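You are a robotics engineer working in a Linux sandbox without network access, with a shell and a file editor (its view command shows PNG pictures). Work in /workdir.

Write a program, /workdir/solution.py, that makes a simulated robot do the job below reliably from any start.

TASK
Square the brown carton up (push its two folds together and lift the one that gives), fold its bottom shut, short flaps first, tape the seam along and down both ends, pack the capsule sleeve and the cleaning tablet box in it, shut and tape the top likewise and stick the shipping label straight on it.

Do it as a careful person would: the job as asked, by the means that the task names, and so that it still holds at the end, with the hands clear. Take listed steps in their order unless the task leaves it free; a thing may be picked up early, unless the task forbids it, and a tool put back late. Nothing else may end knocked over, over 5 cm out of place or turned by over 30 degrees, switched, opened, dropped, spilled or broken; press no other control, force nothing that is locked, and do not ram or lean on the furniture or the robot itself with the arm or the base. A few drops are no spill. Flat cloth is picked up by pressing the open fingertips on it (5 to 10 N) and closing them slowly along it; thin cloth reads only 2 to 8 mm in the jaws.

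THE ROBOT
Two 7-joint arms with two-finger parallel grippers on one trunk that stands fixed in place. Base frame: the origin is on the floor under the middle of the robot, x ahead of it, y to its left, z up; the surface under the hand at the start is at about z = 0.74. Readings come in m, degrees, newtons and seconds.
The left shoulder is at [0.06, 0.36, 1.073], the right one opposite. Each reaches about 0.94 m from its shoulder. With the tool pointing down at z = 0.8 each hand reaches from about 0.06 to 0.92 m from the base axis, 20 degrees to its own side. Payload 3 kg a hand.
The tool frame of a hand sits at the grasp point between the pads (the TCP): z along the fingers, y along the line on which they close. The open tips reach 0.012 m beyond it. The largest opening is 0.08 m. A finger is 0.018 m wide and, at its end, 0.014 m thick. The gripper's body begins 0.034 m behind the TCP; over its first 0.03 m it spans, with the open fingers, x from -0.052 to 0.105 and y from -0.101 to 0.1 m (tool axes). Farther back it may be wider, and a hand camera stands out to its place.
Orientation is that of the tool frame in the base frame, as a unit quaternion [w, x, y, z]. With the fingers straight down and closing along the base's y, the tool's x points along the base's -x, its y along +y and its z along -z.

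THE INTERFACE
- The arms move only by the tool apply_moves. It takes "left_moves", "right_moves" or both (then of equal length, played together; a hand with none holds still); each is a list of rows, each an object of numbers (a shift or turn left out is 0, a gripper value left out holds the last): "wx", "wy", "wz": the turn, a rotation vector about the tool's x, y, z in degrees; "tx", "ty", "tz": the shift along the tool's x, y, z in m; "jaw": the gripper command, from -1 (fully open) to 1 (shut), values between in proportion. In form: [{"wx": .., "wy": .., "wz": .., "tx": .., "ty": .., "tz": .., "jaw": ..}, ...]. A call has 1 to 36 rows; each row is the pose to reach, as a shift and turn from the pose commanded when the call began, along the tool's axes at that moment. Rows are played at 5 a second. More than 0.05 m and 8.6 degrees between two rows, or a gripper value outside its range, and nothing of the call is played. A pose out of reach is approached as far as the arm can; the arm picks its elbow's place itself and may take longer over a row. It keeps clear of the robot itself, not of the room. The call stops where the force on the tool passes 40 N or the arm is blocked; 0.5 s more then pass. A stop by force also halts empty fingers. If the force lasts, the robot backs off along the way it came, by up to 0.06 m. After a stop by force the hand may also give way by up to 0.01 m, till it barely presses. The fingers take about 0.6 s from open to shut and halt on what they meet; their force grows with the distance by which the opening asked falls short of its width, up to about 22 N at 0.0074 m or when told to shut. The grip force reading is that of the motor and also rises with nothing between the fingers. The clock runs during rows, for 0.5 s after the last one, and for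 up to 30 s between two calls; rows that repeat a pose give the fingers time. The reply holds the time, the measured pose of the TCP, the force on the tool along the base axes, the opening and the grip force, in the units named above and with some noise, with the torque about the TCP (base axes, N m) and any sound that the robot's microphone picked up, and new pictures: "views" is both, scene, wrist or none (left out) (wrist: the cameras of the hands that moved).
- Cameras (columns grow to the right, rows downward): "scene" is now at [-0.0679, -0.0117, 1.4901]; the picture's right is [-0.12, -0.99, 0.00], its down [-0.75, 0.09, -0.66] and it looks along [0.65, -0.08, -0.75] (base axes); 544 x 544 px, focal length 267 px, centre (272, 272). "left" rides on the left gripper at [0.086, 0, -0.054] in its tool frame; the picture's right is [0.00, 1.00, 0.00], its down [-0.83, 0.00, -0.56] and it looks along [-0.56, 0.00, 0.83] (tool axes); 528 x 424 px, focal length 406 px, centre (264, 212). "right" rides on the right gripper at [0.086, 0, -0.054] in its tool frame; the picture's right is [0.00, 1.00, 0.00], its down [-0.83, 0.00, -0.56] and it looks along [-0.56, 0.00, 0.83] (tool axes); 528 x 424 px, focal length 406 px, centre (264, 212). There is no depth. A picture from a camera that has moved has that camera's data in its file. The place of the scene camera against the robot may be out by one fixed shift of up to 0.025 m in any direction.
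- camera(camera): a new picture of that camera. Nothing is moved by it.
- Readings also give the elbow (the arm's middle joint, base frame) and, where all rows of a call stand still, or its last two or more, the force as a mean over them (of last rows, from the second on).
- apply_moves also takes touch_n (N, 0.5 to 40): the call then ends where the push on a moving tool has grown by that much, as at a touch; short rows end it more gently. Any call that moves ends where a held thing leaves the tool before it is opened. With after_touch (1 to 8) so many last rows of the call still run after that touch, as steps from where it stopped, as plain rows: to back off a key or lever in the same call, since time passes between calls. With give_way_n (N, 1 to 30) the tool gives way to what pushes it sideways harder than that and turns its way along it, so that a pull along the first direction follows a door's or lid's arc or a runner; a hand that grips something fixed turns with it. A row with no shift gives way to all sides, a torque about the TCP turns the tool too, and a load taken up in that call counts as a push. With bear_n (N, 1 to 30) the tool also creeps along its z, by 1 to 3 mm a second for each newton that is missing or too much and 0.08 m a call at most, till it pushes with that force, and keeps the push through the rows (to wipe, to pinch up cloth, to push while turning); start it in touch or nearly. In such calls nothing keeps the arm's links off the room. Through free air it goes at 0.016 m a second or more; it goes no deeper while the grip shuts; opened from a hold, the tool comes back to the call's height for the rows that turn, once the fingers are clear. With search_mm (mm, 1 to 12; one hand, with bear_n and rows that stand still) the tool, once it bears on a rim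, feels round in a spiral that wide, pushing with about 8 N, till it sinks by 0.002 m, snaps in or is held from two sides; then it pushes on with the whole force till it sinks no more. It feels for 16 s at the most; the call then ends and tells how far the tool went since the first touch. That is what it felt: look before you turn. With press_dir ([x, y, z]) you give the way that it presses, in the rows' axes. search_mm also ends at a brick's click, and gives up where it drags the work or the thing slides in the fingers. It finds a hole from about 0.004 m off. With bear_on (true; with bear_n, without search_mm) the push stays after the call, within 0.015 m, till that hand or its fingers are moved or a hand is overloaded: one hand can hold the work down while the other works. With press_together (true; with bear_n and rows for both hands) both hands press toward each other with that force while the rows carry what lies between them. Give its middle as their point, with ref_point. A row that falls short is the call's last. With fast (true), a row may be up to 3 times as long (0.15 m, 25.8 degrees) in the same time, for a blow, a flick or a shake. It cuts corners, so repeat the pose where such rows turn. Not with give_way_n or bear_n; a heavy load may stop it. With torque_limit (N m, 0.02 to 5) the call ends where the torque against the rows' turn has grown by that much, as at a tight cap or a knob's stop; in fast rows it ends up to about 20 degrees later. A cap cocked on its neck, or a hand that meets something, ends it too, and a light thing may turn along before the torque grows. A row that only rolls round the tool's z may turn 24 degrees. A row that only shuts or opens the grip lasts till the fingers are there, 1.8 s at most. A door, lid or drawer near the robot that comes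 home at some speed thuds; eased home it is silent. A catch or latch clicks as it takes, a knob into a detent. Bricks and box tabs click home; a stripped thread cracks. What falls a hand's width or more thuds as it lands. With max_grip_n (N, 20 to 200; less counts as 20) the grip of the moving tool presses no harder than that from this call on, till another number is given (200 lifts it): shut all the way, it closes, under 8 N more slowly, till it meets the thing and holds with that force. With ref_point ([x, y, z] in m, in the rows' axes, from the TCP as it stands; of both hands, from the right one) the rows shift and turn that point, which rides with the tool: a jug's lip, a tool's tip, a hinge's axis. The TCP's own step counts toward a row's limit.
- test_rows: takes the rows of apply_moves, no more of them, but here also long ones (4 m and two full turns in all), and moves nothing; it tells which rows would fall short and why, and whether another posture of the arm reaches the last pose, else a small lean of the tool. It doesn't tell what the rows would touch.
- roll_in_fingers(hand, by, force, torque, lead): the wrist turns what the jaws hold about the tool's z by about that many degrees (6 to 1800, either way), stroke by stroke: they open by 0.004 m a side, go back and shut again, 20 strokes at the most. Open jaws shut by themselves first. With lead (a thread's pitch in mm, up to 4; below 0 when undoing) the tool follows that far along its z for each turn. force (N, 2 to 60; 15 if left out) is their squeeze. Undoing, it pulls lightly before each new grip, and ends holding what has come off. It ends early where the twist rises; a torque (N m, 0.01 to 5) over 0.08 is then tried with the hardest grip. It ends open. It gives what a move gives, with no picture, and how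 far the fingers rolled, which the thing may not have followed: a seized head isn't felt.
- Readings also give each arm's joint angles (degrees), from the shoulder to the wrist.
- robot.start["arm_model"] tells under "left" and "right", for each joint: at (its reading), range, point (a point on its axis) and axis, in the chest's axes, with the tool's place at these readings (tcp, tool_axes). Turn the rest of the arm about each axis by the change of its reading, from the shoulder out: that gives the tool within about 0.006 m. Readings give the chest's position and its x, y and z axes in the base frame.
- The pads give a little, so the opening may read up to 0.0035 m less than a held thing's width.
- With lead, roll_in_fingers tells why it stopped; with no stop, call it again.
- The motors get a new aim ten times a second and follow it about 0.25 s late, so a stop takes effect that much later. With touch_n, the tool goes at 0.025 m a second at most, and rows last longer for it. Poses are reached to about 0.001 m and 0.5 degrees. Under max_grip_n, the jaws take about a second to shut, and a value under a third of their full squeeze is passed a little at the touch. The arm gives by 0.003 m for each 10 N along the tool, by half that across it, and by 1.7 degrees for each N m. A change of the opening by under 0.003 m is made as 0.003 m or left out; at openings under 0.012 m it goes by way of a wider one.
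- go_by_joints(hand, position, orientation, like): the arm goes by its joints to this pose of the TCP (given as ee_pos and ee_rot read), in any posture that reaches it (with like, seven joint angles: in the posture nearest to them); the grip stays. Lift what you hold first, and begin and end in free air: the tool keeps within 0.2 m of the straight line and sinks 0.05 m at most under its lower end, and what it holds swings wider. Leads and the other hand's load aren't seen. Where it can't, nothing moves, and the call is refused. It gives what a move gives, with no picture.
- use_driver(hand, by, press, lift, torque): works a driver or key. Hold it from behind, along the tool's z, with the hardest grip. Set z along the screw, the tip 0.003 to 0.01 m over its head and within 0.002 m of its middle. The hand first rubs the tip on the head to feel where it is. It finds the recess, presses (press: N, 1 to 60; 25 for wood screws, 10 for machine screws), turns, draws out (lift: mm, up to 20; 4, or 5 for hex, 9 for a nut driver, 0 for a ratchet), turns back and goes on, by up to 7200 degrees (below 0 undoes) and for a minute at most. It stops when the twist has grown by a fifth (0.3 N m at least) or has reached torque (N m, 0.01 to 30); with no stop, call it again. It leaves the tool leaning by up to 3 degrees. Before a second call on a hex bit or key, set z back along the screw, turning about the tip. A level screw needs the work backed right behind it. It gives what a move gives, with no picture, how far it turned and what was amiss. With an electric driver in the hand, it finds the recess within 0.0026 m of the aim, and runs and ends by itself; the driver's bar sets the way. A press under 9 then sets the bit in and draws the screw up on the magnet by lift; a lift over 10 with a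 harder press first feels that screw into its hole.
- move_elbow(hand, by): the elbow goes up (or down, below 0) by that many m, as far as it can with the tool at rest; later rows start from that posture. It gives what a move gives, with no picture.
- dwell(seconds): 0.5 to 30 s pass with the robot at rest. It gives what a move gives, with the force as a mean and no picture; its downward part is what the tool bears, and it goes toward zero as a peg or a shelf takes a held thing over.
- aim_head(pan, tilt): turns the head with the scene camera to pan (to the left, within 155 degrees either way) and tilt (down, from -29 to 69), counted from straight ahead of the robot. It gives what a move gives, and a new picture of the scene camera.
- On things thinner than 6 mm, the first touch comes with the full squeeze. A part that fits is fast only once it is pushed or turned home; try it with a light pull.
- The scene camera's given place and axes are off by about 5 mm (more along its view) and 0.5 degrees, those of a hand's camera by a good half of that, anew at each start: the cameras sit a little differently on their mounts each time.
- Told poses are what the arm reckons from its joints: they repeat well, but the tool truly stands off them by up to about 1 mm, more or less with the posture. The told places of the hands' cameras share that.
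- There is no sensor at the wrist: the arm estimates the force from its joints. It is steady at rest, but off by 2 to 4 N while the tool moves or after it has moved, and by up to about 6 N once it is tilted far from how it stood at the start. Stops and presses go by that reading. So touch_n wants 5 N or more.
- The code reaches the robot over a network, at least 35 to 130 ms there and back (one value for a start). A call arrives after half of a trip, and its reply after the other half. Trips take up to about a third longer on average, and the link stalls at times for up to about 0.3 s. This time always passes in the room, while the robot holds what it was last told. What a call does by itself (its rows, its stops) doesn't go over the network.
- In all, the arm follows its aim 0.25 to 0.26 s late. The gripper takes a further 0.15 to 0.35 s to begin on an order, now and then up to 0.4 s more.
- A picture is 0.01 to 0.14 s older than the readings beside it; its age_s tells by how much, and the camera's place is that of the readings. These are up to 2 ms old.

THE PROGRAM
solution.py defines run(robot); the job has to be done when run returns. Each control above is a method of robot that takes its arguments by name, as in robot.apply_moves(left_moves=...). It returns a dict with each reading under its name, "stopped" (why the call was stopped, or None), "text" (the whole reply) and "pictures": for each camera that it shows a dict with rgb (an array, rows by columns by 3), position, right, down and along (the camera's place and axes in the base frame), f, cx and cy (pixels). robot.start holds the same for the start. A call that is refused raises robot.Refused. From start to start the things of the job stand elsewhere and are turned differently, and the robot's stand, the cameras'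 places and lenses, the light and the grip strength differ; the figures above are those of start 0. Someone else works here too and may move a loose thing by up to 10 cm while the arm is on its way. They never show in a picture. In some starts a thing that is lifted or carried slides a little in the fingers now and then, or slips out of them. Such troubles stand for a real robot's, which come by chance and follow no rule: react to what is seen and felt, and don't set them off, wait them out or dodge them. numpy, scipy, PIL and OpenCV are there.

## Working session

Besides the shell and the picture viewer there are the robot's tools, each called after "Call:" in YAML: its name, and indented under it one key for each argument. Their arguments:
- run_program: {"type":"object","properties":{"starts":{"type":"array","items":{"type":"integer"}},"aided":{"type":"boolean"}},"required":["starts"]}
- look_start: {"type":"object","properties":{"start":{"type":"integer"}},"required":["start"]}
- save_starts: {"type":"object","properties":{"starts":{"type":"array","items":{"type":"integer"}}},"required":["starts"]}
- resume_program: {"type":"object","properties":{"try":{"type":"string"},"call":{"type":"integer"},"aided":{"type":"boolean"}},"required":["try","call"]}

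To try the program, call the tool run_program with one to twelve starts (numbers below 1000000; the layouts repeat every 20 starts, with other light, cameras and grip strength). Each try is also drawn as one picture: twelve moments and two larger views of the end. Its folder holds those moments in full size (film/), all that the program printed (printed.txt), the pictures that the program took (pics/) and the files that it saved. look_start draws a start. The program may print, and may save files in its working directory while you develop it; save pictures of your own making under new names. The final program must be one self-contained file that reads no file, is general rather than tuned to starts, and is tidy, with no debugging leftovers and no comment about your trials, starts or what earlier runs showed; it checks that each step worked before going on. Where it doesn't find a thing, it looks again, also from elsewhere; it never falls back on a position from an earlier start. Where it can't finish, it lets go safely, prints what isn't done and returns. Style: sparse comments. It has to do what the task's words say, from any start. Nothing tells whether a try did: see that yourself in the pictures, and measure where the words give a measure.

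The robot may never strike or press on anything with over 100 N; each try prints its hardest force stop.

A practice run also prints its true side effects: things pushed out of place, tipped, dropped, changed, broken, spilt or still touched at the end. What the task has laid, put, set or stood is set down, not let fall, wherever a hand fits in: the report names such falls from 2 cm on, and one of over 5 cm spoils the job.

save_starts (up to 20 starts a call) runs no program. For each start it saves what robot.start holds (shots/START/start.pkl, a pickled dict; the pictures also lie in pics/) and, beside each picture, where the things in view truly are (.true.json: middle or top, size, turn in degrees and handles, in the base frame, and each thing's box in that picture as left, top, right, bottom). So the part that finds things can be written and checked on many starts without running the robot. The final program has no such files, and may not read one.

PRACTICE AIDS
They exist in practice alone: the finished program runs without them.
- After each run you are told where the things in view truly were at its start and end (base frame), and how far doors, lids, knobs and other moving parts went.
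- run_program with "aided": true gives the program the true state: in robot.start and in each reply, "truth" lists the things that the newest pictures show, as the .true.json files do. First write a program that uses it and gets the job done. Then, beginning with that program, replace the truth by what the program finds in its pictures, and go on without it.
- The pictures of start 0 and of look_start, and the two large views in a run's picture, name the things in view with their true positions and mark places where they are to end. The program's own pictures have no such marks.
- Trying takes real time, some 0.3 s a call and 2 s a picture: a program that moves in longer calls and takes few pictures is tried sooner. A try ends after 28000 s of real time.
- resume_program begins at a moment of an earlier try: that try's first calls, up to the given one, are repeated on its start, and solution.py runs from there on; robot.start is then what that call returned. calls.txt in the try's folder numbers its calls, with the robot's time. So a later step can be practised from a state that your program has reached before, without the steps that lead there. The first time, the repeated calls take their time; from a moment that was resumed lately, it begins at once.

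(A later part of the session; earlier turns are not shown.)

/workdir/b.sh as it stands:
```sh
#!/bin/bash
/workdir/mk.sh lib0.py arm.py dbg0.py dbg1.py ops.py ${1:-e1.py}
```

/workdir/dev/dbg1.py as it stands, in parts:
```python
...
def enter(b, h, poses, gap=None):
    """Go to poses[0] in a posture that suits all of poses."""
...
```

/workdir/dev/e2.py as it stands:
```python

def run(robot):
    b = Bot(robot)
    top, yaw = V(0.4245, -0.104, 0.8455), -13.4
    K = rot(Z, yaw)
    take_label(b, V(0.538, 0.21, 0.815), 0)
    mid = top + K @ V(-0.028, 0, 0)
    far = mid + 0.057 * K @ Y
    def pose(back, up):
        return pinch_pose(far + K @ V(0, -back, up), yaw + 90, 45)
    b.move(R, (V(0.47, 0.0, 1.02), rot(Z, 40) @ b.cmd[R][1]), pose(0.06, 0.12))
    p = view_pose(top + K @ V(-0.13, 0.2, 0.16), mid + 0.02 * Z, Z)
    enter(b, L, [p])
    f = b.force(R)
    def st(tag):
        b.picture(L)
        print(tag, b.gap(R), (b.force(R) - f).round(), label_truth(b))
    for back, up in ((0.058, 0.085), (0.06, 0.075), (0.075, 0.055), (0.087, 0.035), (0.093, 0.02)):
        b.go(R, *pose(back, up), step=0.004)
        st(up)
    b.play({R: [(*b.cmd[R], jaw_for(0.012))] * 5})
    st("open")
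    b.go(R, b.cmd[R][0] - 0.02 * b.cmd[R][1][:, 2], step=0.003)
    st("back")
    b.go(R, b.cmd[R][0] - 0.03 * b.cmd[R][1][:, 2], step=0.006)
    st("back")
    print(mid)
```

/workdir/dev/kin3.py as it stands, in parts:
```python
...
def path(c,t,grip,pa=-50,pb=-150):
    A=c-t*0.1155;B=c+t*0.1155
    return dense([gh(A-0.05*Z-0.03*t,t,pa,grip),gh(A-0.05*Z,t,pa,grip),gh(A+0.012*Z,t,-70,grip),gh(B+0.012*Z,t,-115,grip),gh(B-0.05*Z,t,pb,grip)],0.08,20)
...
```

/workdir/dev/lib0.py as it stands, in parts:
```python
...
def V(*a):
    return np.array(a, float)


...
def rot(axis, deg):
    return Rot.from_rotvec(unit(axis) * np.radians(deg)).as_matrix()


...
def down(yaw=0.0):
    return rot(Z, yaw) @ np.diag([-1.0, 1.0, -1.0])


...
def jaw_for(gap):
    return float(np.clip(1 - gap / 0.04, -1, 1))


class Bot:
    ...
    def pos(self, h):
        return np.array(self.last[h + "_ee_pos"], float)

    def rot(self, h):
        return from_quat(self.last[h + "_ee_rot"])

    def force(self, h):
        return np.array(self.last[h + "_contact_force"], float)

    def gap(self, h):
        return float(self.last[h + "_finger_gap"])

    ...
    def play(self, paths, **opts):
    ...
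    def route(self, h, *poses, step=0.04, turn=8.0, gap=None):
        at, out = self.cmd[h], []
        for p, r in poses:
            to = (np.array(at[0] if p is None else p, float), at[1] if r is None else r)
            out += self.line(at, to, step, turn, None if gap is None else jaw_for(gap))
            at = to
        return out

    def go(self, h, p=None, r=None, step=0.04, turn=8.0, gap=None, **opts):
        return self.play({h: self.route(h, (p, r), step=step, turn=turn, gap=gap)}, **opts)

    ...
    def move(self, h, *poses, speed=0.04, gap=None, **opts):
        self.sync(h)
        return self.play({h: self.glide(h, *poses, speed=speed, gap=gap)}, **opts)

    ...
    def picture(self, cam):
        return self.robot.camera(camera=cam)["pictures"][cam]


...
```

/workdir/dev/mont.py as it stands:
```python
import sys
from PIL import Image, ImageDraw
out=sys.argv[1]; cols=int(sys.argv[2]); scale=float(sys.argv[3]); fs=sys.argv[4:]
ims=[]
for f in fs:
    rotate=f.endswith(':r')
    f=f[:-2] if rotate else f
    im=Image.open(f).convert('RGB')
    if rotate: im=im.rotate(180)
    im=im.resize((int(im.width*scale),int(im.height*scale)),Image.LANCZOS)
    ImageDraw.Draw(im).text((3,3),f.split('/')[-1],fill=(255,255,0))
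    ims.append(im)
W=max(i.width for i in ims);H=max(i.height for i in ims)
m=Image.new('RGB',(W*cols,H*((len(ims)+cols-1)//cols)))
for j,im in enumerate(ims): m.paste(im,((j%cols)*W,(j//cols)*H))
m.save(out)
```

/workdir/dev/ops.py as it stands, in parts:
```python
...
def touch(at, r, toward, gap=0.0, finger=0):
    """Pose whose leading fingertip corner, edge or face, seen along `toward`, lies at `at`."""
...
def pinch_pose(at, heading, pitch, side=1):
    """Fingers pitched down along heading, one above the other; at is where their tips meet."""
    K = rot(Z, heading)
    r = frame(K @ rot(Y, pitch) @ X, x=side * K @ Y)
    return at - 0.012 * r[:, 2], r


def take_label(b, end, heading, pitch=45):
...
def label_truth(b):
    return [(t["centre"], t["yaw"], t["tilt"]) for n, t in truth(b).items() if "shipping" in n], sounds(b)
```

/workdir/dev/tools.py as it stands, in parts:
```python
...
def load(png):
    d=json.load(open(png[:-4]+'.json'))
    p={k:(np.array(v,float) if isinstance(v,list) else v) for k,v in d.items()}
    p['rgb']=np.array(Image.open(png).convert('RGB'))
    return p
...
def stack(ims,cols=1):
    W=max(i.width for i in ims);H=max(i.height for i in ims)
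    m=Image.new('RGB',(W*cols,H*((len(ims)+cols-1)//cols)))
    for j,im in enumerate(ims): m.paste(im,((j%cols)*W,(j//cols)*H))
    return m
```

```bash
cd /workdir; cat dev/arm.py dev/dbg0.py dev/dbg1.py dev/body.py dev/tools.py
```

```text
def turn_matrix(axis, angle):
    x, y, z = axis
    k = np.array([[0, -z, y], [z, 0, -x], [-y, x, 0]])
    return np.eye(3) + np.sin(angle) * k + (1 - np.cos(angle)) * k @ k


class Arm:
    """Kinematics, to choose postures that keep the elbow up and the joints off their limits."""

    def __init__(self, model, chest):
        self.q0 = np.radians(model["at"])
        self.low, self.high = np.radians(model["range"]).T
        self.points = np.array(model["point"]) + chest
        self.axes = np.array([unit(a) for a in model["axis"]])
        self.tcp = np.array(model["tcp"]) + chest
        self.tool = Rot.from_matrix(np.array(model["tool_axes"]).T).as_matrix()

    def forward(self, q):
        r, t, points, axes = np.eye(3), np.zeros(3), [], []
        for point, axis, angle in zip(self.points, self.axes, q - self.q0):
            points.append(r @ point + t)
            axes.append(r @ axis)
            m = turn_matrix(axes[-1], angle)
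            r, t = m @ r, m @ (t - points[-1]) + points[-1]
        p, points, axes = r @ self.tcp + t, np.array(points), np.array(axes)
        return p, r @ self.tool, points, np.vstack([np.cross(axes, p - points).T, 0.3 * axes.T])

    def solve(self, p, r, q, rounds):
        for _ in range(rounds):
            at, tool, points, jac = self.forward(q)
            miss = np.r_[p - at, 0.3 * Rot.from_matrix(r @ tool.T).as_rotvec()]
            if np.linalg.norm(miss) < 2e-4:
                break
            dq = jac.T @ np.linalg.solve(jac @ jac.T + 1e-4 * np.eye(6), miss)
            q = np.clip(q + dq * min(1, 0.4 / abs(dq).max()), self.low, self.high)
        return q, np.linalg.norm(miss), points, jac

    def follow(self, poses, q):
        """The least distance from a joint limit along the poses, in degrees, and the last posture."""
        least = 180.0
        for p, r in poses:
            q, miss, _, _ = self.solve(p, r, q, 15)
            least = min(least, np.degrees(np.minimum(q - self.low, self.high - q)).min() - 1000 * miss)
        return least, q

    def natural(self, p, r):
        """The posture with the elbow up and the wrist not turned over."""
        rated = []
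        for twist in (0, 70, -70):
            for roll in (-150, -45, 60):
                q = np.radians([20, 10, 0, 130, twist, 60, roll])
                for _ in range(3):
                    q[2] = 0
                    q, miss, _, _ = self.solve(p, r, q, 20)
                cost = 1000 * miss + abs(q[2]) + abs(q[0]) / 2 + max(0, abs(q[4]) - 1.8) + max(0, -q[5]) / 2
                rated.append((cost - min(np.minimum(q - self.low, self.high - q).min(), 0.4), list(q)))
        return np.array(min(rated)[1])

def truth(b, cam=None):
    r = b.robot.camera(camera=cam) if cam else b.last
    return {t["name"].replace("brown carton ", ""): t for t in r.get("truth", [])}


def report(b, tag, cam="scene"):
    T = truth(b, cam)
    s = " ".join(f"{''.join(w[0] for w in n.replace(' flap','').split())}={t['now']:.0f}" for n, t in sorted(T.items()) if "now" in t)
    c = T.get("brown carton")
    print(f"[{tag}] t={b.last['time_s']:.0f} FL={b.force(L)} FR={b.force(R)} {s}", (c["centre"], c["yaw"], c["tilt"]) if c else "")
    return T


def flaps(b, T=None):
    T = T or truth(b)
    return " ".join(f"{n[0]}{n.split()[1][0]}={t['now']:.0f}" for n, t in sorted(T.items()) if "now" in t)


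def sounds(b):
    return [l for l in b.last["text"].split("\n") if "sound" in l or "hear" in l]


MODEL = {'left': {'at': [29.04, -2.77, 5.62, 129.9, 0.35, 52.86, 34.46], 'range': [[-164.0, 164.0], [-99.0, 99.0], [-164.0, 164.0], [6.0, 174.0], [-164.0, 164.0], [-33.0, 179.0], [-209.0, 119.0]], 'point': [[0.06, 0.36, 0.0], [0.06, 0.36, 0.0], [0.0467, 0.3674, 0.3156], [0.1144, 0.3205, 0.3196], [0.4076, 0.1188, 0.1535], [0.4076, 0.1188, 0.1535], [0.4802, 0.069, 0.0464]], 'axis': [[0.0, 0.0, -1.0], [0.4854, 0.8743, 0.0], [0.0422, -0.0234, -0.9988], [0.5686, 0.8226, 0.0047], [-0.6573, 0.4509, 0.6039], [0.5656, 0.8247, -0.0002], [0.0002, 0.0, 1.0]], 'tcp': [0.4802, 0.069, -0.0536], 'tool_axes': [[-1.0, -0.0004, 0.0002], [-0.0004, 1.0, 0.0], [-0.0002, 0.0, -1.0]]}, 'right': {'at': [2.33, 3.05, -0.31, 125.91, -0.02, 51.08, 2.12], 'range': [[-164.0, 164.0], [-99.0, 99.0], [-164.0, 164.0], [6.0, 174.0], [-164.0, 164.0], [-33.0, 179.0], [-209.0, 119.0]], 'point': [[0.06, -0.36, 0.0], [0.06, -0.36, 0.0], [0.0768, -0.3593, 0.3156], [0.1592, -0.3564, 0.3112], [0.5094, -0.3441, 0.1339], [0.5094, -0.3441, 0.1339], [0.5973, -0.3411, 0.0268]], 'axis': [[0.0, 0.0, 1.0], [-0.0407, 0.9992, 0.0], [0.0532, 0.0022, 0.9986], [-0.0352, 0.9994, -0.0003], [0.7771, 0.0272, -0.6288], [-0.0354, 0.9994, -0.0006], [-0.0006, -0.0006, -1.0]], 'tcp': [0.5972, -0.3411, -0.0732], 'tool_axes': [[-1.0, 0.0016, 0.0006], [0.0016, 1.0, -0.0006], [-0.0006, -0.0006, -1.0]]}}
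ARM = {h: Arm(MODEL[h], V(0, 0, 1.073)) for h in (L, R)}


def dense(poses, step=0.06, turn=15):
    out = [poses[0]]
    for a, c in zip(poses, poses[1:]):
        out += [q[:2] for q in Bot.line(None, a, c, step, turn)]
    return out


def enter(b, h, poses, gap=None):
    """Go to poses[0] in a posture that suits all of poses."""
    b.sync(h)
    arm = ARM[h]
    like = arm.natural(*poses[0])
    way, q = arm.follow(dense([b.cmd[h], poses[0]]), np.radians(b.joints(h)))
    now, best = (arm.follow(dense(list(poses)), v)[0] for v in (q, like))
    if way > 2 and now > min(15, best - 3) and abs(q - like).max() < 0.7:
        print("enter", h, "rows %.0f %.0f" % (way, now))
        b.move(h, poses[0], gap=gap)
    else:
        print("enter", h, "joints %.0f > %.0f %.0f" % (best, now, way), np.degrees(like).round())
        by_joints(b, h, *poses[0], np.degrees(like))


def locate(b):
    T = truth(b, "scene")
    for a, c, turn in (("left", "right", 0), ("back", "front", 90)):
        for end in ("bottom", "top"):
            if f"{a} {end} flap" in T and f"{c} {end} flap" in T:
                p, q = (np.array(T[f"{n} {end} flap"]["pivot"]) for n in (a, c))
                yaw = np.degrees(np.arctan2(*(p - q)[1::-1])) - 90 + turn
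                yaw = (yaw + 90) % 180 - 90
                print("locate", (p + q) / 2, "%.1f" % yaw, flaps(b))
                return (p + q)[:2] / 2, yaw
    for n, s in (("left", 1), ("right", -1)):
        for end in ("bottom", "top"):
            t = T.get(f"{n} {end} flap")
            if t:
                ax = np.array(t["axis"])
                yaw = (np.degrees(np.arctan2(ax[1], ax[0])) + 90) % 180 - 90
                c = np.array(t["pivot"]) - s * 0.102 * rot(Z, yaw) @ Y
                print("locate1", c, "%.1f" % yaw, flaps(b))
                return c[:2], yaw
    raise SystemExit("not seen")


def carton_truth(b, T=None):
    """centre, H axis (to the top), pitch"""
    T = T or truth(b)
    for side in ("left", "right", "back", "front"):
        if f"{side} top flap" in T and f"{side} bottom flap" in T:
            a, c = np.array(T[f"{side} top flap"]["pivot"]), np.array(T[f"{side} bottom flap"]["pivot"])
            ax = unit(a - c)
            return side, ((a + c) / 2).round(3), ax.round(2), round(float(np.degrees(np.arctan2(-ax[2], ax[0]))))
    return None


def gun_truth(b, T=None):
    """handle and centre in the tool frame, as sag (deg) and shift (mm) from the nominal grip"""
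    t = (T or truth(b)).get("red tape gun")
    if not t:
        return None
    g = b.rot(R) @ down(0).T
    h, c = (g.T @ (np.array(v) - b.pos(R)) for v in (t["handles"][0], t["centre"]))
    d = c - h
    return "sag %.1f yaw %.1f handle %s" % (np.degrees(np.arctan2(-d[2], d[0])), np.degrees(np.arctan2(d[1], d[0])) - 10.3, (h * 1000).round())
import numpy as np
for f in ('lib0.py','arm.py','dbg1.py','ops.py'): exec(open('/workdir/dev/'+f).read())
def seg(a,b,r,n): return [(*(a+(b-a)*k),r) for k in np.linspace(0,1,n)]
def spheres(h,q):
    p,r,pts,jac=ARM[h].forward(q); T=lambda *v:p+r@V(*v); a=jac[3:].T/.3; w=pts[4]; f=a[4]*np.sign(a[4]@(w-pts[3])); s=-SIDE[h]*a[5]
    return np.array(seg(pts[0],pts[2],.065,5)+seg(pts[3]-.05*a[3],pts[3]+.05*a[3],.062,3)+seg(w-.36*f,w-.19*f,.058,5)+seg(w-.15*f+.04*s,w+.085*s,.046,5)+seg(w,T(0,0,-.207),.05,3)+seg(T(0,0,-.22),T(0,0,-.12),.046,3)
      +seg(T(0,-.08,-.057),T(0,.08,-.057),.024,7)+seg(T(0,-.08,-.088),T(0,.08,-.088),.024,7)+seg(T(.094,0,-.066),T(.094,0,-.066),.022,1)+seg(T(-.036,0,-.06),T(-.036,0,-.06),.022,1))
def gunsph(p,r):
    g=r@HOLD.T; T=lambda *v:p+g@(V(*v)-GRIP)
    return np.array([(*T(.13+.03*np.cos(a),.026+.03*np.sin(a),0),.031) for a in np.arange(8)*np.pi/4]+seg(T(.235,-.033,-.015),T(.235,-.033,.015),.014,3)+seg(T(.22,-.025,-.015),T(.1,-.01,-.015),.016,5)+seg(T(-.05,0,0),T(.07,0,0),.016,5))
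NAMES=['up']*5+['elbow']*3+['fore']*5+['blade']*5+['off']*3+['wrist']*3+['slab']*14+['cam','box']+['roll']*8+['roller']*3+['plate']*5+['handle']*5
def cl(a,b,ia=0,ib=0):
    d=np.linalg.norm(a[:,None,:3]-b[None,:,:3],axis=2)-a[:,None,3]-b[None,:,3]; i,j=np.unravel_index(d.argmin(),d.shape); return d[i,j],NAMES[i+ia]+'-'+NAMES[j+ib]
def margin(h,q): A=ARM[h]; return np.degrees(np.minimum(q-A.low,A.high-q)).min()
def family(h,p,r,n=60,seed=0):
    rng=np.random.default_rng(seed); out=[]
    for k in range(n):
        q=np.radians([50,15,0,130,0,30,0]+rng.normal(size=7)*[30,10,25,10,60,20,60]); q,miss,_,_=ARM[h].solve(p,r,np.clip(q,ARM[h].low,ARM[h].high),40)
        if miss<1e-3: out.append(q)
    return out
import json, numpy as np, cv2
from PIL import Image, ImageDraw
def load(png):
    d=json.load(open(png[:-4]+'.json'))
    p={k:(np.array(v,float) if isinstance(v,list) else v) for k,v in d.items()}
    p['rgb']=np.array(Image.open(png).convert('RGB'))
    return p
def project(p,P):
    d=np.asarray(P)-p['position']
    z=d@p['along']
    return np.stack([p['cx']+p['f']*(d@p['right'])/z,p['cy']+p['f']*(d@p['down'])/z],-1)
def ray(p,u,v):
    return p['along']+p['right']*(u-p['cx'])/p['f']+p['down']*(v-p['cy'])/p['f']
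def onz(p,u,v,z):
    r=ray(p,u,v); return p['position']+r*(z-p['position'][2])/r[2]
def rectify(p,o,ex,ey,xr,yr,res,grid=0.01,lab=2):
    xs=np.arange(xr[0],xr[1],res); ys=np.arange(yr[1],yr[0],-res)
    P=np.asarray(o)+xs[None,:,None]*np.asarray(ex)+ys[:,None,None]*np.asarray(ey)
    uv=(project(p,P)-0.5).astype(np.float32)
    im=Image.fromarray(cv2.remap(p['rgb'],uv[...,0],uv[...,1],cv2.INTER_CUBIC))
    d=ImageDraw.Draw(im,'RGBA')
    if grid:
        for k in range(int(np.ceil(xr[0]/grid)),int(xr[1]/grid)+1):
            u=(k*grid-xr[0])/res; d.line([(u,0),(u,im.height)],fill=(255,255,0,110 if k%5==0 else 45))
            if k%lab==0: d.text((u+1,0),f'{k*grid*1000:.0f}',fill=(255,255,0))
        for k in range(int(np.ceil(yr[0]/grid)),int(yr[1]/grid)+1):
            v=(yr[1]-k*grid)/res; d.line([(0,v),(im.width,v)],fill=(255,255,0,110 if k%5==0 else 45))
            if k%lab==0: d.text((0,v),f'{k*grid*1000:.0f}',fill=(255,255,0))
    return im
def stack(ims,cols=1):
    W=max(i.width for i in ims);H=max(i.height for i in ims)
    m=Image.new('RGB',(W*cols,H*((len(ims)+cols-1)//cols)))
    for j,im in enumerate(ims): m.paste(im,((j%cols)*W,(j//cols)*H))
    return m
```

```bash
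cd /workdir/dev; python - <<'E'
s=open('e2.py').read()
s=s.replace("    take_label(b, V(0.538, 0.21, 0.815), 0)\n","    b.move(L, (V(0.42, 0.52, 1.2), down(0)))\n    take_label(b, V(0.538, 0.21, 0.815), 0)\n")
open('e2.py','w').write(s)
E
../b.sh e2.py; cat ../runs/070*/calls.txt | tail -25
```

```text
ok
226 597.3 s apply_moves
227 599.4 s apply_moves
228 601.8 s apply_moves
229 601.9 s camera
230 606.6 s apply_moves
231 606.7 s camera
232 611.2 s apply_moves
233 615.5 s apply_moves
234 615.6 s camera
235 619.8 s apply_moves
236 624.0 s apply_moves
237 628.2 s go_by_joints
238 630.6 s apply_moves
239 632.5 s apply_moves
240 632.6 s camera
241 635.4 s apply_moves
242 635.5 s camera
243 636.8 s apply_moves
244 636.9 s camera
245 638.5 s apply_moves
246 638.6 s camera
247 641.1 s apply_moves
248 641.2 s camera
249 643.6 s apply_moves
250 643.7 s camera
```

Call:
resume_program:
  try: "068_start14"
  call: 235
  aided: true

```text
start 14: the program ran to its end; ended at 662 s after 24 calls; force stops 0; side effects: order label is still touched; capsule sleeve was let fall 2 cm into its place; cleaning tablet box was let fall 2 cm into its place; picture: runs/072_start14/film.png
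truly, at the start (base frame, m): capsule sleeve middle [0.65, -0.02, 0.76], turned -87.0 degrees; brown carton inside top [0.4, -0.05, 0.813], turned -90.0 degrees; cleaning tablet box middle [0.61, -0.207, 0.757], turned 77.0 degrees; shipping label middle [0.595, 0.21, 0.815], turned -90.0 degrees; long dark post middle [0.615, 0.405, 0.832], turned -90.0 degrees; label feeder middle [0.621, 0.21, 0.777], turned -90.0 degrees; long dark post middle [0.615, 0.455, 0.832], turned -90.0 degrees; short pale post middle [0.615, 0.505, 0.818], turned -90.0 degrees; brown carton back top flap middle [0.531, -0.19, 0.751], turned to 0.0 degrees (shut 90.0, open 0.0); post rack middle [0.615, 0.48, 0.758], turned -90.0 degrees; brown carton back wall middle [0.445, -0.19, 0.751], turned to 178.0 degrees (shut 90.0, open 0.0); short pale post middle [0.615, 0.555, 0.818], turned -90.0 degrees; red tape gun middle [0.509, -0.426, 0.769], turned 10.0 degrees; brown carton back bottom flap middle [0.359, -0.19, 0.751], turned to 0.0 degrees (shut 90.0, open 0.0); brown carton front top flap middle [0.531, -0.05, 0.742], turned to 0.0 degrees (shut 90.0, open 0.0); brown carton left top flap middle [0.527, -0.02, 0.748], turned to 0.0 degrees (shut 90.0, open 0.0)
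truly, at the end (base frame, m): brown carton middle [0.477, -0.151, 0.792], turned -89.0 degrees; shipping label middle [0.377, -0.136, 0.875], turned 1.0 degrees; brown carton back top flap middle [0.369, -0.152, 0.843], turned to 90.2 degrees (shut 90.0, open 0.0); brown carton front top flap middle [0.441, -0.151, 0.843], turned to 90.3 degrees (shut 90.0, open 0.0); brown carton left top flap middle [0.405, -0.086, 0.839], turned to 90.0 degrees (shut 90.0, open 0.0); brown carton back wall middle [0.333, -0.153, 0.792], turned to 90.2 degrees (shut 90.0, open 0.0); brown carton left wall middle [0.404, -0.05, 0.792], turned to 89.8 degrees (shut 90.0, open 0.0); red tape gun middle [0.509, -0.425, 0.769], turned 10.0 degrees; label feeder middle [0.621, 0.21, 0.777], turned -90.0 degrees; brass thumb nut middle [0.535, 0.41, 0.75], turned -90.0 degrees; long dark post middle [0.615, 0.405, 0.832], turned -90.0 degrees; leaflet middle [0.819, -0.12, 0.873], turned -90.0 degrees
truly, parts that move: brown carton back top flap turns from 90 (shut) to 0 (open) degrees: 0 at the start, 0 to 90.3 on the way, 90.2 at the end; brown carton back wall turns from 90 (shut) to 0 (open) degrees: 178 at the start, 90.2 to 178 on the way, 90.2 at the end; brown carton back bottom flap turns from 90 (shut) to 0 (open) degrees: 0 at the start, 0 to 90 on the way, 90 at the end; brown carton front top flap turns from 90 (shut) to 0 (open) degrees: 0 at the start, 0 to 90.3 on the way, 90.3 at the end; brown carton left top flap turns from 90 (shut) to 0 (open) degrees: 0 at the start, 0 to 90 on the way, 90 at the end; brown carton right top flap turns from 90 (shut) to 0 (open) degrees: 90 at the start, 90 to 90 on the way, 90 at the end; brown carton right wall turns from 90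 (shut) to 0 (open) degrees: 89.8 at the start, 89.8 to 89.8 on the way, 89.8 at the end; brown carton left wall turns from 90 (shut) to 0 (open) degrees: 89.8 at the start, 89.8 to 89.8 on the way, 89.8 at the end
enter right joints 46 > -20 -15 [  54.   34.    3.   98.  -67.   41. -163.]
pinch 0.0004 [ 3.  2. -0.] ([([0.6, 0.21, 0.829], -90.0, 0)], [])
lifted 0.0004 ([([0.551, 0.21, 0.937], -91.0, 55)], [])
enter left rows 9 10
0.085 0.0004 [-0.  1. -1.] ([([0.402, -0.075, 0.894], -13.0, 55)], [])
0.075 0.0004 [ 0.  1. -1.] ([([0.402, -0.073, 0.887], -13.0, 50)], [])
0.055 0.0004 [-0. -1.  0.] ([([0.402, -0.08, 0.877], -13.0, 35)], [])
0.035 0.0004 [-1.  0.  1.] ([([0.4, -0.088, 0.867], -13.0, 22)], [])
0.02 0.0004 [-0.  1.  1.] ([([0.398, -0.092, 0.86], -13.0, 1)], [])
open 0.0123 [0. 0. 1.] ([([0.397, -0.095, 0.858], -13.0, 2)], [])
back 0.0123 [-1.  1.  0.] ([([0.391, -0.108, 0.865], -9.0, 26)], [])
back 0.0123 [-1.  0.  0.] ([([0.377, -0.136, 0.875], 1.0, 55)], [])
[ 0.3973 -0.0975  0.8455]
```

```bash
cd /workdir; ls runs/072_start14/pics | tail -20; python dev/mont.py pics/m.png 4 0.75 $(ls runs/072_start14/pics/*left.png | tail -8)
```

```text
302_left.json
302_left.png
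304_left.json
304_left.png
306_left.json
306_left.png
308_left.json
308_left.png
310_left.json
310_left.png
312_left.json
312_left.png
314_left.json
314_left.png
316_left.json
316_left.png
```

View /workdir/pics/m.png

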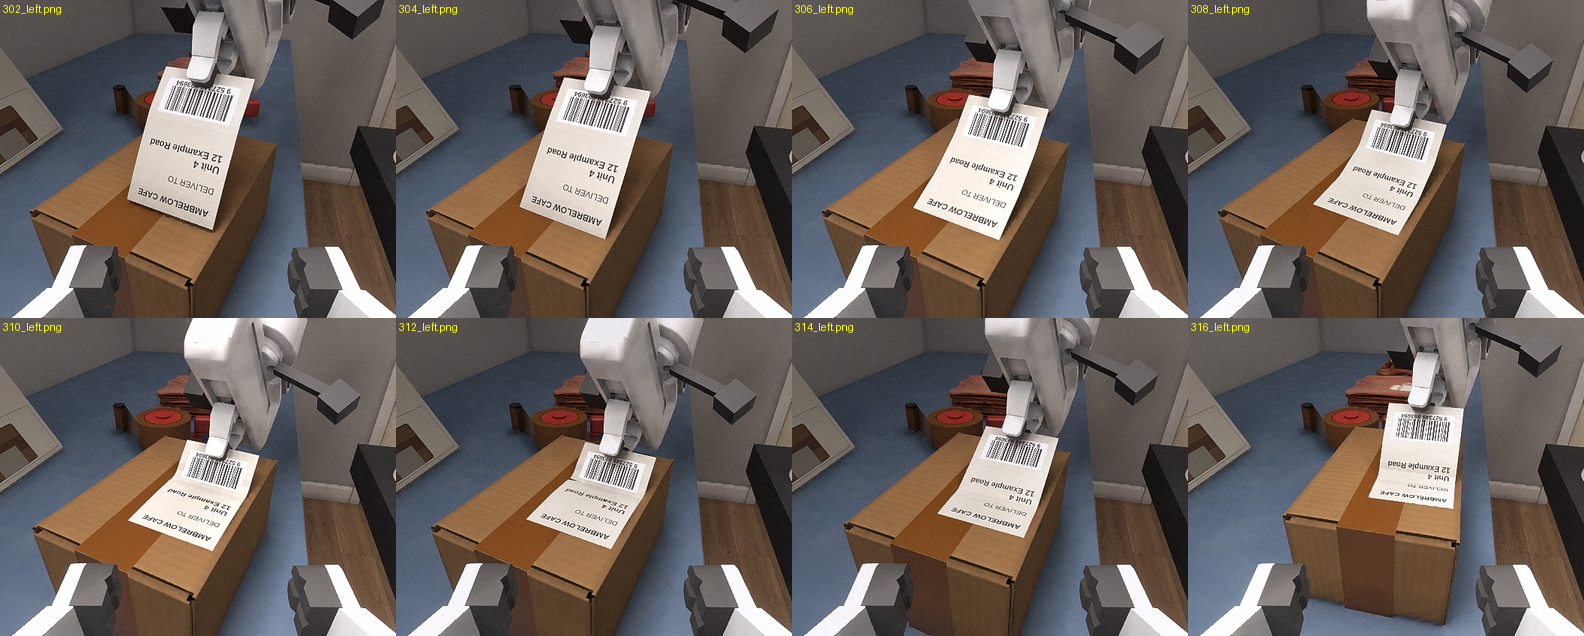

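```bash
cd /workdir/dev; tail -25 ../runs/072*/calls.txt | tr '\n' ';'; cat > e2.py <<'E'

def run(robot):
    b = Bot(robot)
    top, yaw = V(0.4245, -0.104, 0.8455), -13.4
    K = rot(Z, yaw)
    mid = top + K @ V(-0.028, 0, 0)
    far = mid + 0.057 * K @ Y
    def pose(back, up):
        return pinch_pose(far + K @ V(0, -back, up), yaw + 90, 45)
    def press(back, up, tilt=22):
        return touch(far + K @ V(0, -back, up), K @ rot(X, -tilt) @ down(-90), -Z, 0.03)
    b.move(L, (V(0.42, 0.52, 1.2), down(0)))
    take_label(b, V(0.538, 0.21, 0.815), 0)
    b.move(R, (V(0.47, 0.0, 1.02), rot(Z, 40) @ b.cmd[R][1]), pose(0.06, 0.12))
    enter(b, L, [press(-0.05, 0.12), press(0.02, 0), press(0.11, 0)], gap=0.03)
    f = {h: b.force(h) for h in (L, R)}
    def st(tag):
        b.picture(L)
        print(tag, "%.4f" % b.gap(R), *((K.T @ (b.force(h) - f[h])).round() for h in (L, R)), label_truth(b), b.pos(L)[2])
    b.play({R: b.route(R, *(pose(*v) for v in ((0.058, 0.085), (0.064, 0.075), (0.082, 0.055), (0.094, 0.035), (0.097, 0.02))), step=0.004)})
    st("laid")
    b.move(L, press(0.015, 0.02), gap=0.03)
    b.go(L, *press(0.02, -0.004), step=0.004)
    st("press")
    b.go(L, *press(0.055, -0.004), step=0.004)
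    st("wipe")
    b.play({R: [(*b.cmd[R], jaw_for(0.012))] * 5})
    st("open")
    for k in range(4):
        b.go(R, b.cmd[R][0] - 0.008 * K @ Y, step=0.002)
        st("back")
    print(mid)
E
../b.sh e2.py
```

```text
235 619.8 s apply_moves;236 622.2 s apply_moves;237 626.5 s go_by_joints;238 628.1 s apply_moves;239 630.2 s apply_moves;240 633.7 s apply_moves;241 637.3 s apply_moves;242 641.9 s apply_moves;243 646.4 s apply_moves;244 648.8 s apply_moves;245 649.0 s camera;246 650.2 s apply_moves;247 650.3 s camera;248 652.4 s apply_moves;249 652.5 s camera;250 654.3 s apply_moves;251 654.4 s camera;252 656.1 s apply_moves;253 656.2 s camera;254 658.0 s apply_moves;255 658.1 s camera;256 660.2 s apply_moves;257 660.3 s camera;258 661.9 s apply_moves;259 662.0 s camera;ok
```

Call:
resume_program:
  try: "068_start14"
  call: 235
  aided: true

```text
start 14: the program ran to its end; ended at 668 s after 25 calls; force stops 0; side effects: order label is still touched; capsule sleeve was let fall 2 cm into its place; cleaning tablet box was let fall 2 cm into its place; picture: runs/073_start14/film.png
truly, at the start (base frame, m): capsule sleeve middle [0.65, -0.02, 0.76], turned -87.0 degrees; brown carton inside top [0.4, -0.05, 0.813], turned -90.0 degrees; cleaning tablet box middle [0.61, -0.207, 0.757], turned 77.0 degrees; shipping label middle [0.595, 0.21, 0.815], turned -90.0 degrees; long dark post middle [0.615, 0.405, 0.832], turned -90.0 degrees; label feeder middle [0.621, 0.21, 0.777], turned -90.0 degrees; long dark post middle [0.615, 0.455, 0.832], turned -90.0 degrees; short pale post middle [0.615, 0.505, 0.818], turned -90.0 degrees; brown carton back top flap middle [0.531, -0.19, 0.751], turned to 0.0 degrees (shut 90.0, open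 0.0); post rack middle [0.615, 0.48, 0.758], turned -90.0 degrees; brown carton back wall middle [0.445, -0.19, 0.751], turned to 178.0 degrees (shut 90.0, open 0.0); short pale post middle [0.615, 0.555, 0.818], turned -90.0 degrees; red tape gun middle [0.509, -0.426, 0.769], turned 10.0 degrees; brown carton back bottom flap middle [0.359, -0.19, 0.751], turned to 0.0 degrees (shut 90.0, open 0.0); brown carton front top flap middle [0.531, -0.05, 0.742], turned to 0.0 degrees (shut 90.0, open 0.0); brown carton left top flap middle [0.527, -0.02, 0.748], turned to 0.0 degrees (shut 90.0, open 0.0)
truly, at the end (base frame, m): shipping label middle [0.395, -0.1, 0.845], turned -13.0 degrees; brown carton back top flap middle [0.388, -0.099, 0.843], turned to 90.3 degrees (shut 90.0, open 0.0); brown carton right top flap middle [0.408, -0.171, 0.839], turned to 89.9 degrees (shut 90.0, open 0.0); brown carton front top flap middle [0.458, -0.115, 0.843], turned to 90.3 degrees (shut 90.0, open 0.0); brown carton back wall middle [0.353, -0.091, 0.792], turned to 90.2 degrees (shut 90.0, open 0.0); brown carton right wall middle [0.399, -0.206, 0.792], turned to 89.8 degrees (shut 90.0, open 0.0); brown carton right bottom flap middle [0.408, -0.171, 0.745], turned to 89.7 degrees (shut 90.0, open 0.0); red tape gun middle [0.509, -0.425, 0.769], turned 10.0 degrees; label feeder middle [0.621, 0.21, 0.777], turned -90.0 degrees; leaflet middle [0.819, -0.12, 0.873], turned -90.0 degrees
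truly, parts that move: brown carton back top flap turns from 90 (shut) to 0 (open) degrees: 0 at the start, 0 to 90.3 on the way, 90.3 at the end; brown carton back wall turns from 90 (shut) to 0 (open) degrees: 178 at the start, 90.2 to 178 on the way, 90.2 at the end; brown carton back bottom flap turns from 90 (shut) to 0 (open) degrees: 0 at the start, 0 to 90 on the way, 90 at the end; brown carton front top flap turns from 90 (shut) to 0 (open) degrees: 0 at the start, 0 to 90.3 on the way, 90.3 at the end; brown carton left top flap turns from 90 (shut) to 0 (open) degrees: 0 at the start, 0 to 90 on the way, 90 at the end; brown carton right top flap turns from 90 (shut) to 0 (open) degrees: 90 at the start, 89.9 to 90 on the way, 89.9 at the end; brown carton right wall turns from 90 (shut) to 0 (open) degrees: 89.8 at the start, 89.8 to 89.8 on the way, 89.8 at the end; brown carton left wall turns from 90 (shut) to 0 (open) degrees: 89.8 at the start, 89.8 to 89.8 on the way, 89.8 at the end
enter right joints 46 > -20 -15 [  54.   34.    3.   98.  -67.   41. -163.]
pinch 0.0004 [2. 1. 4.] ([([0.595, 0.21, 0.841], -90.0, 44)], [])
lifted 0.0003 ([([0.555, 0.212, 0.93], -90.0, 55)], [])
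enter left rows 22 35
laid 0.0003 [ 0.  0. -0.] [-0.  0. -1.] ([([0.397, -0.093, 0.858], -13.0, 0)], []) 0.9794
press 0.0003 [-2.  2. 10.] [ 1. -1. -1.] ([([0.397, -0.093, 0.858], -13.0, 0)], []) 0.8597
wipe 0.0003 [ 0.  5. 11.] [-0. -6.  2.] ([([0.396, -0.094, 0.858], -13.0, 0)], []) 0.8599
open 0.0123 [ 0.  3. 10.] [ 1. -1. -1.] ([([0.396, -0.096, 0.856], -13.0, 0)], []) 0.8596
back 0.0123 [ 0.  2. 10.] [ 1. -0. -1.] ([([0.395, -0.098, 0.855], -13.0, 0)], []) 0.8596
back 0.0123 [1. 3. 9.] [ 1. -1. -1.] ([([0.395, -0.1, 0.845], -13.0, 0)], []) 0.8596
back 0.0123 [ 0.  2. 10.] [0. 0. 0.] ([([0.395, -0.1, 0.845], -13.0, 0)], []) 0.8596
back 0.0123 [ 1.  2. 10.] [ 1.  0. -1.] ([([0.395, -0.1, 0.845], -13.0, 0)], []) 0.8596
[ 0.3973 -0.0975  0.8455]
```

```bash
cd /workdir; python dev/mont.py pics/m.png 4 0.7 $(ls runs/073_start14/pics/*left.png | tail -8)
```

```text
(no output)
```

View /workdir/pics/m.png

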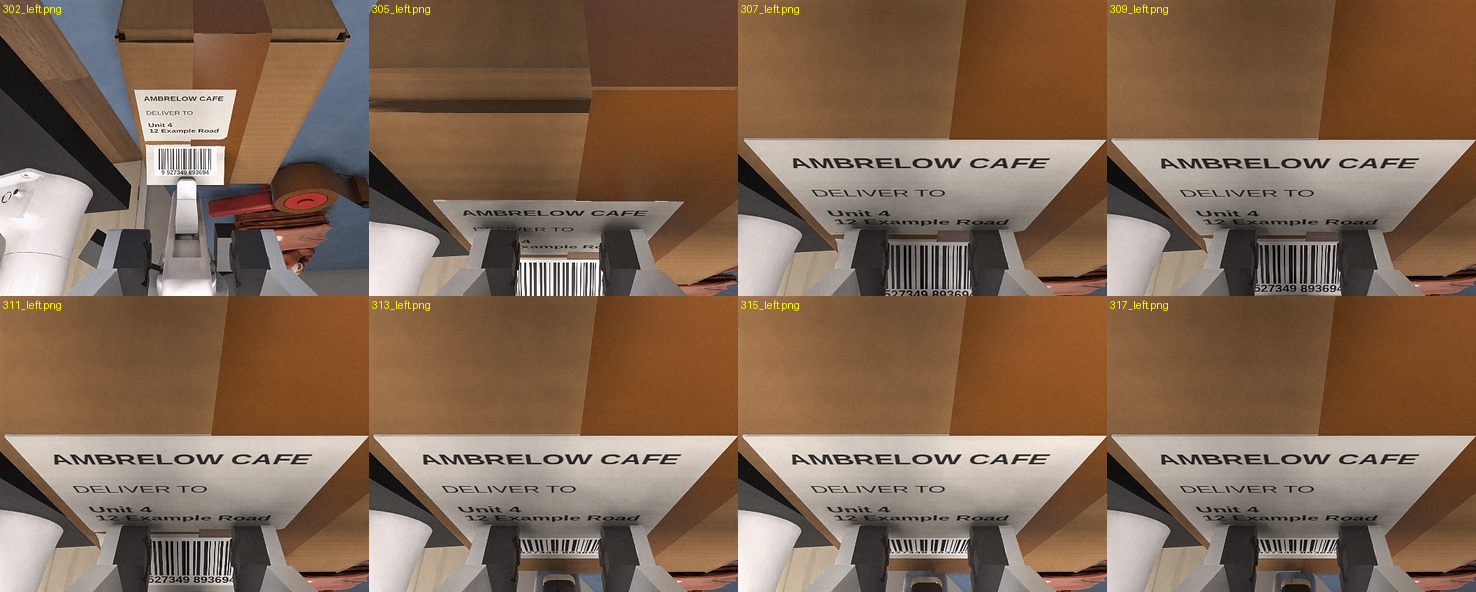

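```bash
cd /workdir
cat dev/map.py; grep -h -E "^(0.001|up|on top|top|edge|down|away|hold)" runs/068*/printed.txt runs/056*/printed.txt | cut -c1-150
```

```text
import json,glob,numpy as np
from PIL import Image, ImageDraw
S=330
def things(i):
    T={}
    for f in sorted(glob.glob(f'/workdir/shots/{i}/pics/*.true.json')):
        for t in json.load(open(f))['things']: T[t['name']]=t
    return T
if __name__=='__main__':
  M=Image.new('RGB',(4*430,5*270),'white')
  for i in range(20):
    im=Image.new('RGB',(426,266),(225,230,240)); d=ImageDraw.Draw(im)
    def px(x,y): return (213-y*S, 266-(x-0.18)*S)
    for g in np.arange(-0.6,0.61,0.1): d.line([px(0,g),px(1,g)],fill=(150,150,150) if abs(g)<1e-6 else (205,205,215))
    for g in np.arange(0.2,1,0.1): d.line([px(g,-1),px(g,1)],fill=(150,150,150) if abs(g-0.5)<1e-6 else (205,205,215))
    def rect(c,s,yaw,col):
        a=np.radians(yaw); u=np.array([np.cos(a),np.sin(a)]); v=np.array([-u[1],u[0]])
        d.polygon([px(*(np.array(c[:2])+u*s[0]/2*k+v*s[1]/2*l)) for k,l in ((1,1),(1,-1),(-1,-1),(-1,1))],outline=col)
    T=things(i)
    for n,t in T.items():
        if 'size' in t and 'centre' in t and 'carton' not in n:
            rect(t['centre'],t['size'],t['yaw'],'red' if 'gun' in n else 'purple' if 'sleeve' in n else 'blue' if 'tablet' in n else 'black')
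    t=T.get('brown carton back wall')
    if t:
        a=np.radians(np.degrees(np.arctan2(t['axis'][1],t['axis'][0]))+90)
        u=np.array([np.cos(a),np.sin(a)])
        rect(np.array(t['centre'][:2])-u*0.07,(0.34,0.24),np.degrees(a),'brown')
    d.text((3,3),str(i),fill='black')
    M.paste(im,((i%4)*430,(i//4)*270))
  M.save('/workdir/pics/map.png')
hold [-0. -1.  5.] bt=49 bw=90 ft=51 lt=87 rt=87 [[0.447, -0.006, 0.839]]
hold [1. 1. 5.] bt=61 bw=90 ft=63 lt=88 rt=88 [[0.447, -0.006, 0.839]]
hold [-1.  0.  7.] bt=75 bw=90 ft=77 lt=89 rt=89 [[0.448, -0.004, 0.839]]
hold [-3.  3.  9.] bt=88 bw=90 ft=89 lt=90 rt=90 [[0.448, -0.004, 0.839]]
0.001 [-1.  4.  0.] 0.65 [  0. 112. -51.] bt=89  sag 0.2 yaw 1.1 h [', rip']
up [0. 4. 1.] 0.75 [  1. 110.  -1.] bt=89  sag 0.8 yaw 1.1 h [', rip']
on top [-1.  1. 12.] -0.22 [ 0. 67. 13.] bt=90  sag 0.1 yaw 0.1 h [': rip']
top [-0. -1.  7.] 0.42 [  0. -95.  12.] bt=90  sag 0.6 yaw 0.2 h [', rip']
edge [-0. -4.  3.] -0.48 [   0. -116.    1.] bt=90  sag 0.4 yaw -0.0  [': rip']
down [ 0. -6.  2.] -0.86 [  -0. -112.  -56.] bt=90  sag -0.0 yaw -1.7 [', rip']
away [ 1.  0. -1.] -0.28 [  -2. -234.  -53.] bt=90  sag 0.8 yaw -2.3  [' snap']
```

View /workdir/pics/map.png

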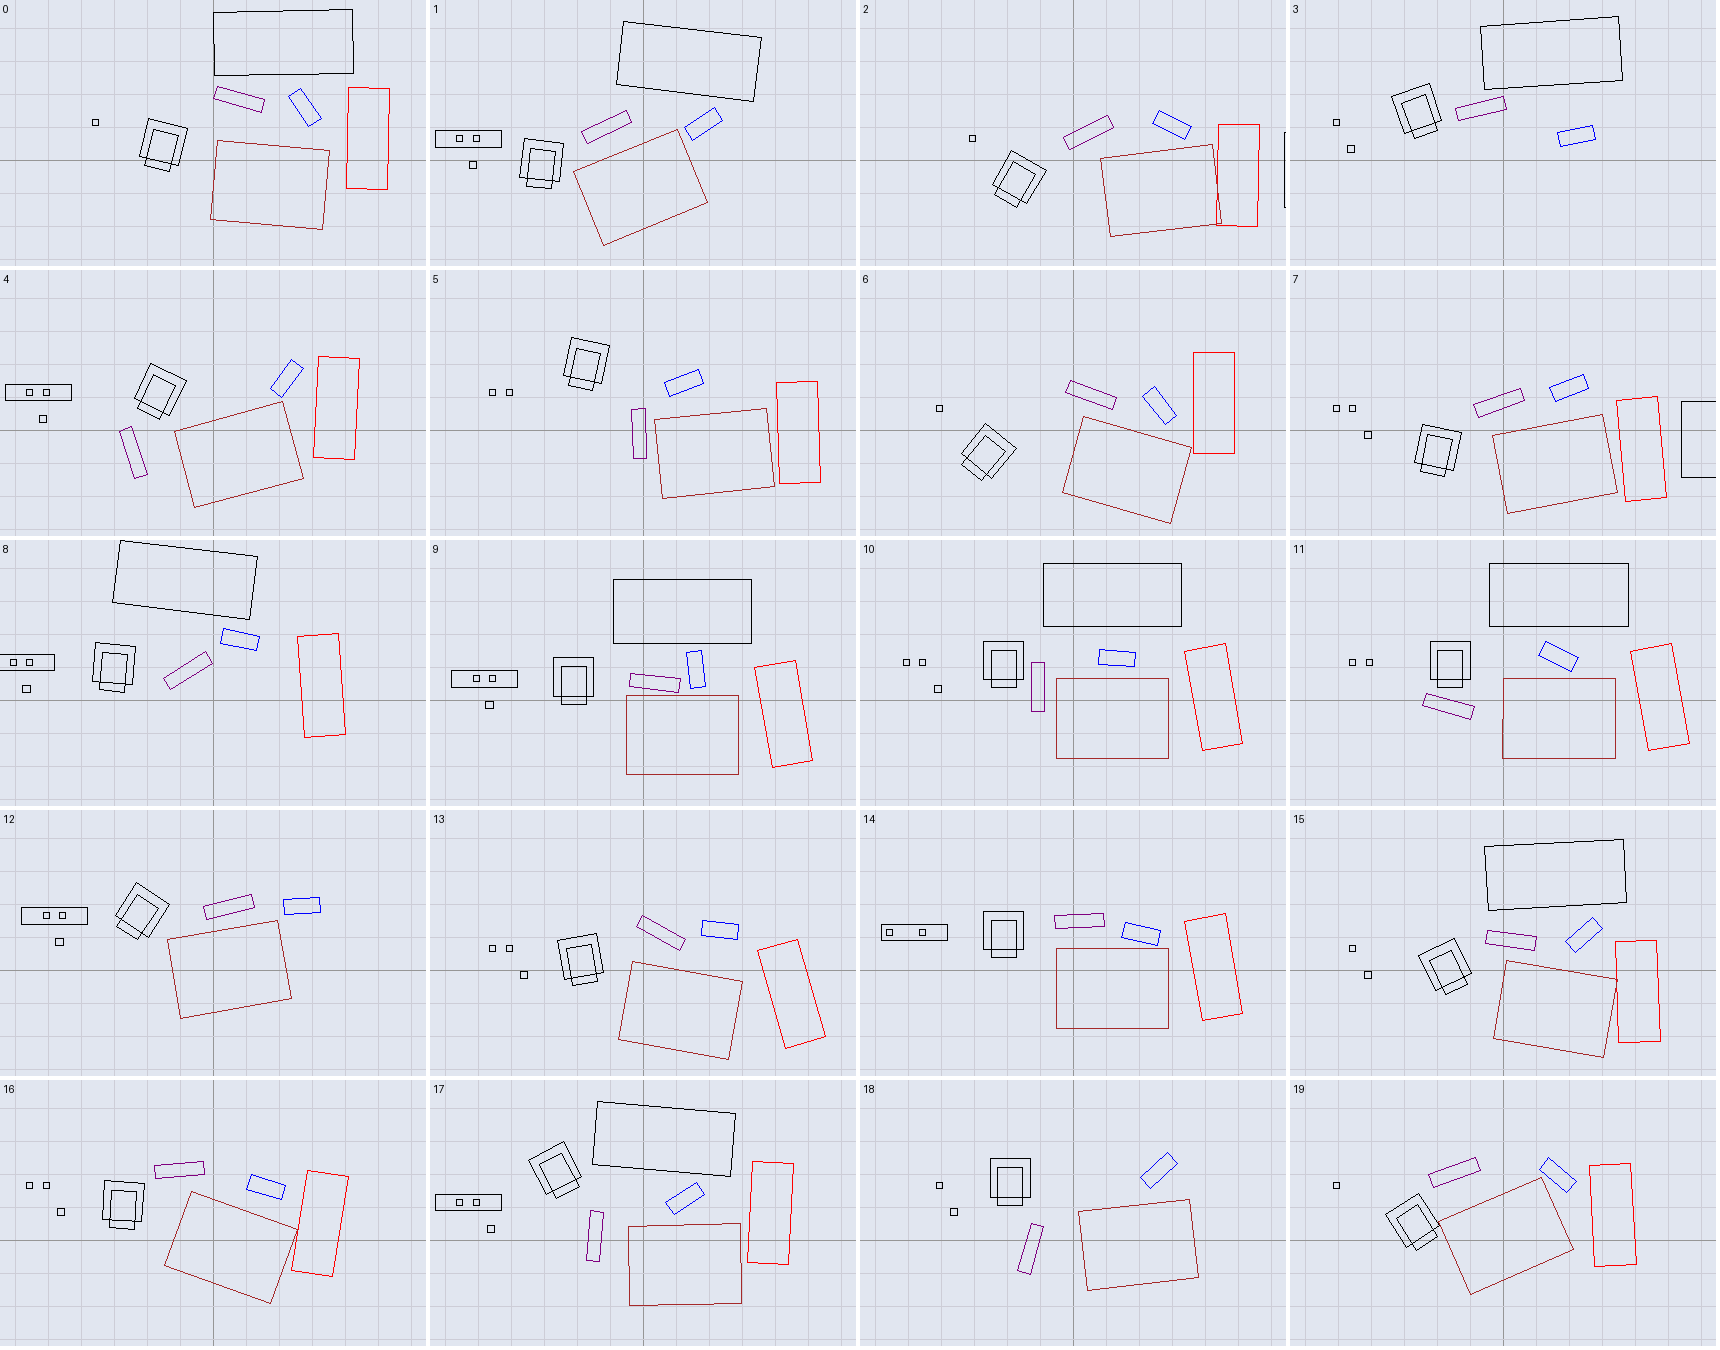

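```bash
cd /workdir; ls shots/3/pics; cat shots/3/pics/*left.json; echo; head -c 600 shots/3/pics/*left.true.json; echo; python - <<'E'
import sys; sys.path.insert(0,'dev')
from tools import *
import pickle,glob
ims=[]
for i in (0,1,2,3,5,7,9,12):
    s=pickle.load(open(f'shots/{i}/start.pkl','rb'))
    print(i,[ (round(s['pictures'][c]['f'],1),s['pictures'][c]['cx'],s['pictures'][c]['cy']) for c in ('scene','left','right')], s['chest position'], s['left_ee_pos'], s['right_ee_pos'], s['head pan, tilt'])
    for c in ('left','right'):
        p=s['pictures'][c]; im=Image.fromarray(p['rgb']); ims.append(im.resize((396,318)))
stack(ims,4).save('pics/m.png')
E
```

```text
000_left.json
000_left.png
000_left.true.json
000_right.json
000_right.png
000_right.true.json
000_scene.json
000_scene.png
000_scene.true.json
{"position": [0.4414, 0.2496, 1.0794], "right": [-0.0019, 1.0, -0.0006], "down": [0.8258, 0.0019, 0.564], "along": [0.564, 0.0005, -0.8258], "f": 405.7, "cx": 264.0, "cy": 212.0, "age_s": 0.102}
{"time_s": 0.0, "things": [{"name": "brown carton", "centre": [0.47, 0.075, 0.742], "size": [0.2, 0.101, 0.004], "yaw": -117.0, "tilt": 0, "foot_top_z": [0.74, 0.743], "box": [127, 0, 167, 105]}, {"name": "capsule sleeve", "centre": [0.656, 0.066, 0.76], "size": [0.15, 0.04, 0.04], "yaw": 103.0, "tilt": 0, "foot_top_z": [0.74, 0.78], "box": [0, 166, 151, 251]}, {"name": "brown carton inside", "top": [0.43, 0.095, 0.813], "size": [0.188, 0.128], "yaw": -117.0}, {"name": "cleaning tablet box", "centre": [0.574, -0.223, 0.757], "size": [0.11, 0.045, 0.035], "yaw": -79.0, "tilt": 0, "foot_top_z": 
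0 [(266.8, 272.0, 272.0), (405.7, 264.0, 212.0), (405.7, 264.0, 212.0)] [0.0, 0.0001, 1.0729] [0.48, 0.0691, 1.0195] [0.5974, -0.3409, 0.9998] [-7.0, 48.9]
1 [(237.8, 272.0, 272.0), (405.7, 264.0, 212.0), (405.7, 264.0, 212.0)] [-0.0001, -0.0001, 1.073] [0.5289, 0.3014, 1.0181] [0.6239, -0.1074, 1.0451] [5.5, 61.0]
2 [(269.4, 272.0, 272.0), (405.7, 264.0, 212.0), (405.7, 264.0, 212.0)] [-0.0, -0.0001, 1.0729] [0.4853, 0.0041, 1.0552] [0.5018, -0.4003, 0.9918] [1.9, 57.4]
3 [(261.9, 272.0, 272.0), (405.7, 264.0, 212.0), (405.7, 264.0, 212.0)] [0.0, 0.0001, 1.0729] [0.527, 0.2506, 1.0245] [0.6174, -0.1838, 1.0578] [-2.4, 45.4]
5 [(209.8, 272.0, 272.0), (405.7, 264.0, 212.0), (405.7, 264.0, 212.0)] [-0.0001, -0.0001, 1.0732] [0.6436, 0.2165, 1.0674] [0.4895, -0.3415, 0.9873] [-1.7, 49.9]
7 [(230.4, 272.0, 272.0), (405.7, 264.0, 212.0), (405.7, 264.0, 212.0)] [0.0003, -0.0001, 1.0731] [0.516, 0.2058, 0.9942] [0.5385, -0.3556, 0.9891] [6.7, 58.9]
9 [(209.0, 272.0, 272.0), (405.7, 264.0, 212.0), (405.7, 264.0, 212.0)] [0.0, -0.0001, 1.073] [0.5732, 0.1941, 1.0341] [0.6263, -0.2561, 1.023] [-0.4, 54.2]
12 [(235.5, 272.0, 272.0), (405.7, 264.0, 212.0), (405.7, 264.0, 212.0)] [0.0001, -0.0001, 1.0729] [0.5898, 0.2534, 1.0405] [0.4887, -0.2449, 1.0775] [-8.8, 49.5]
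```

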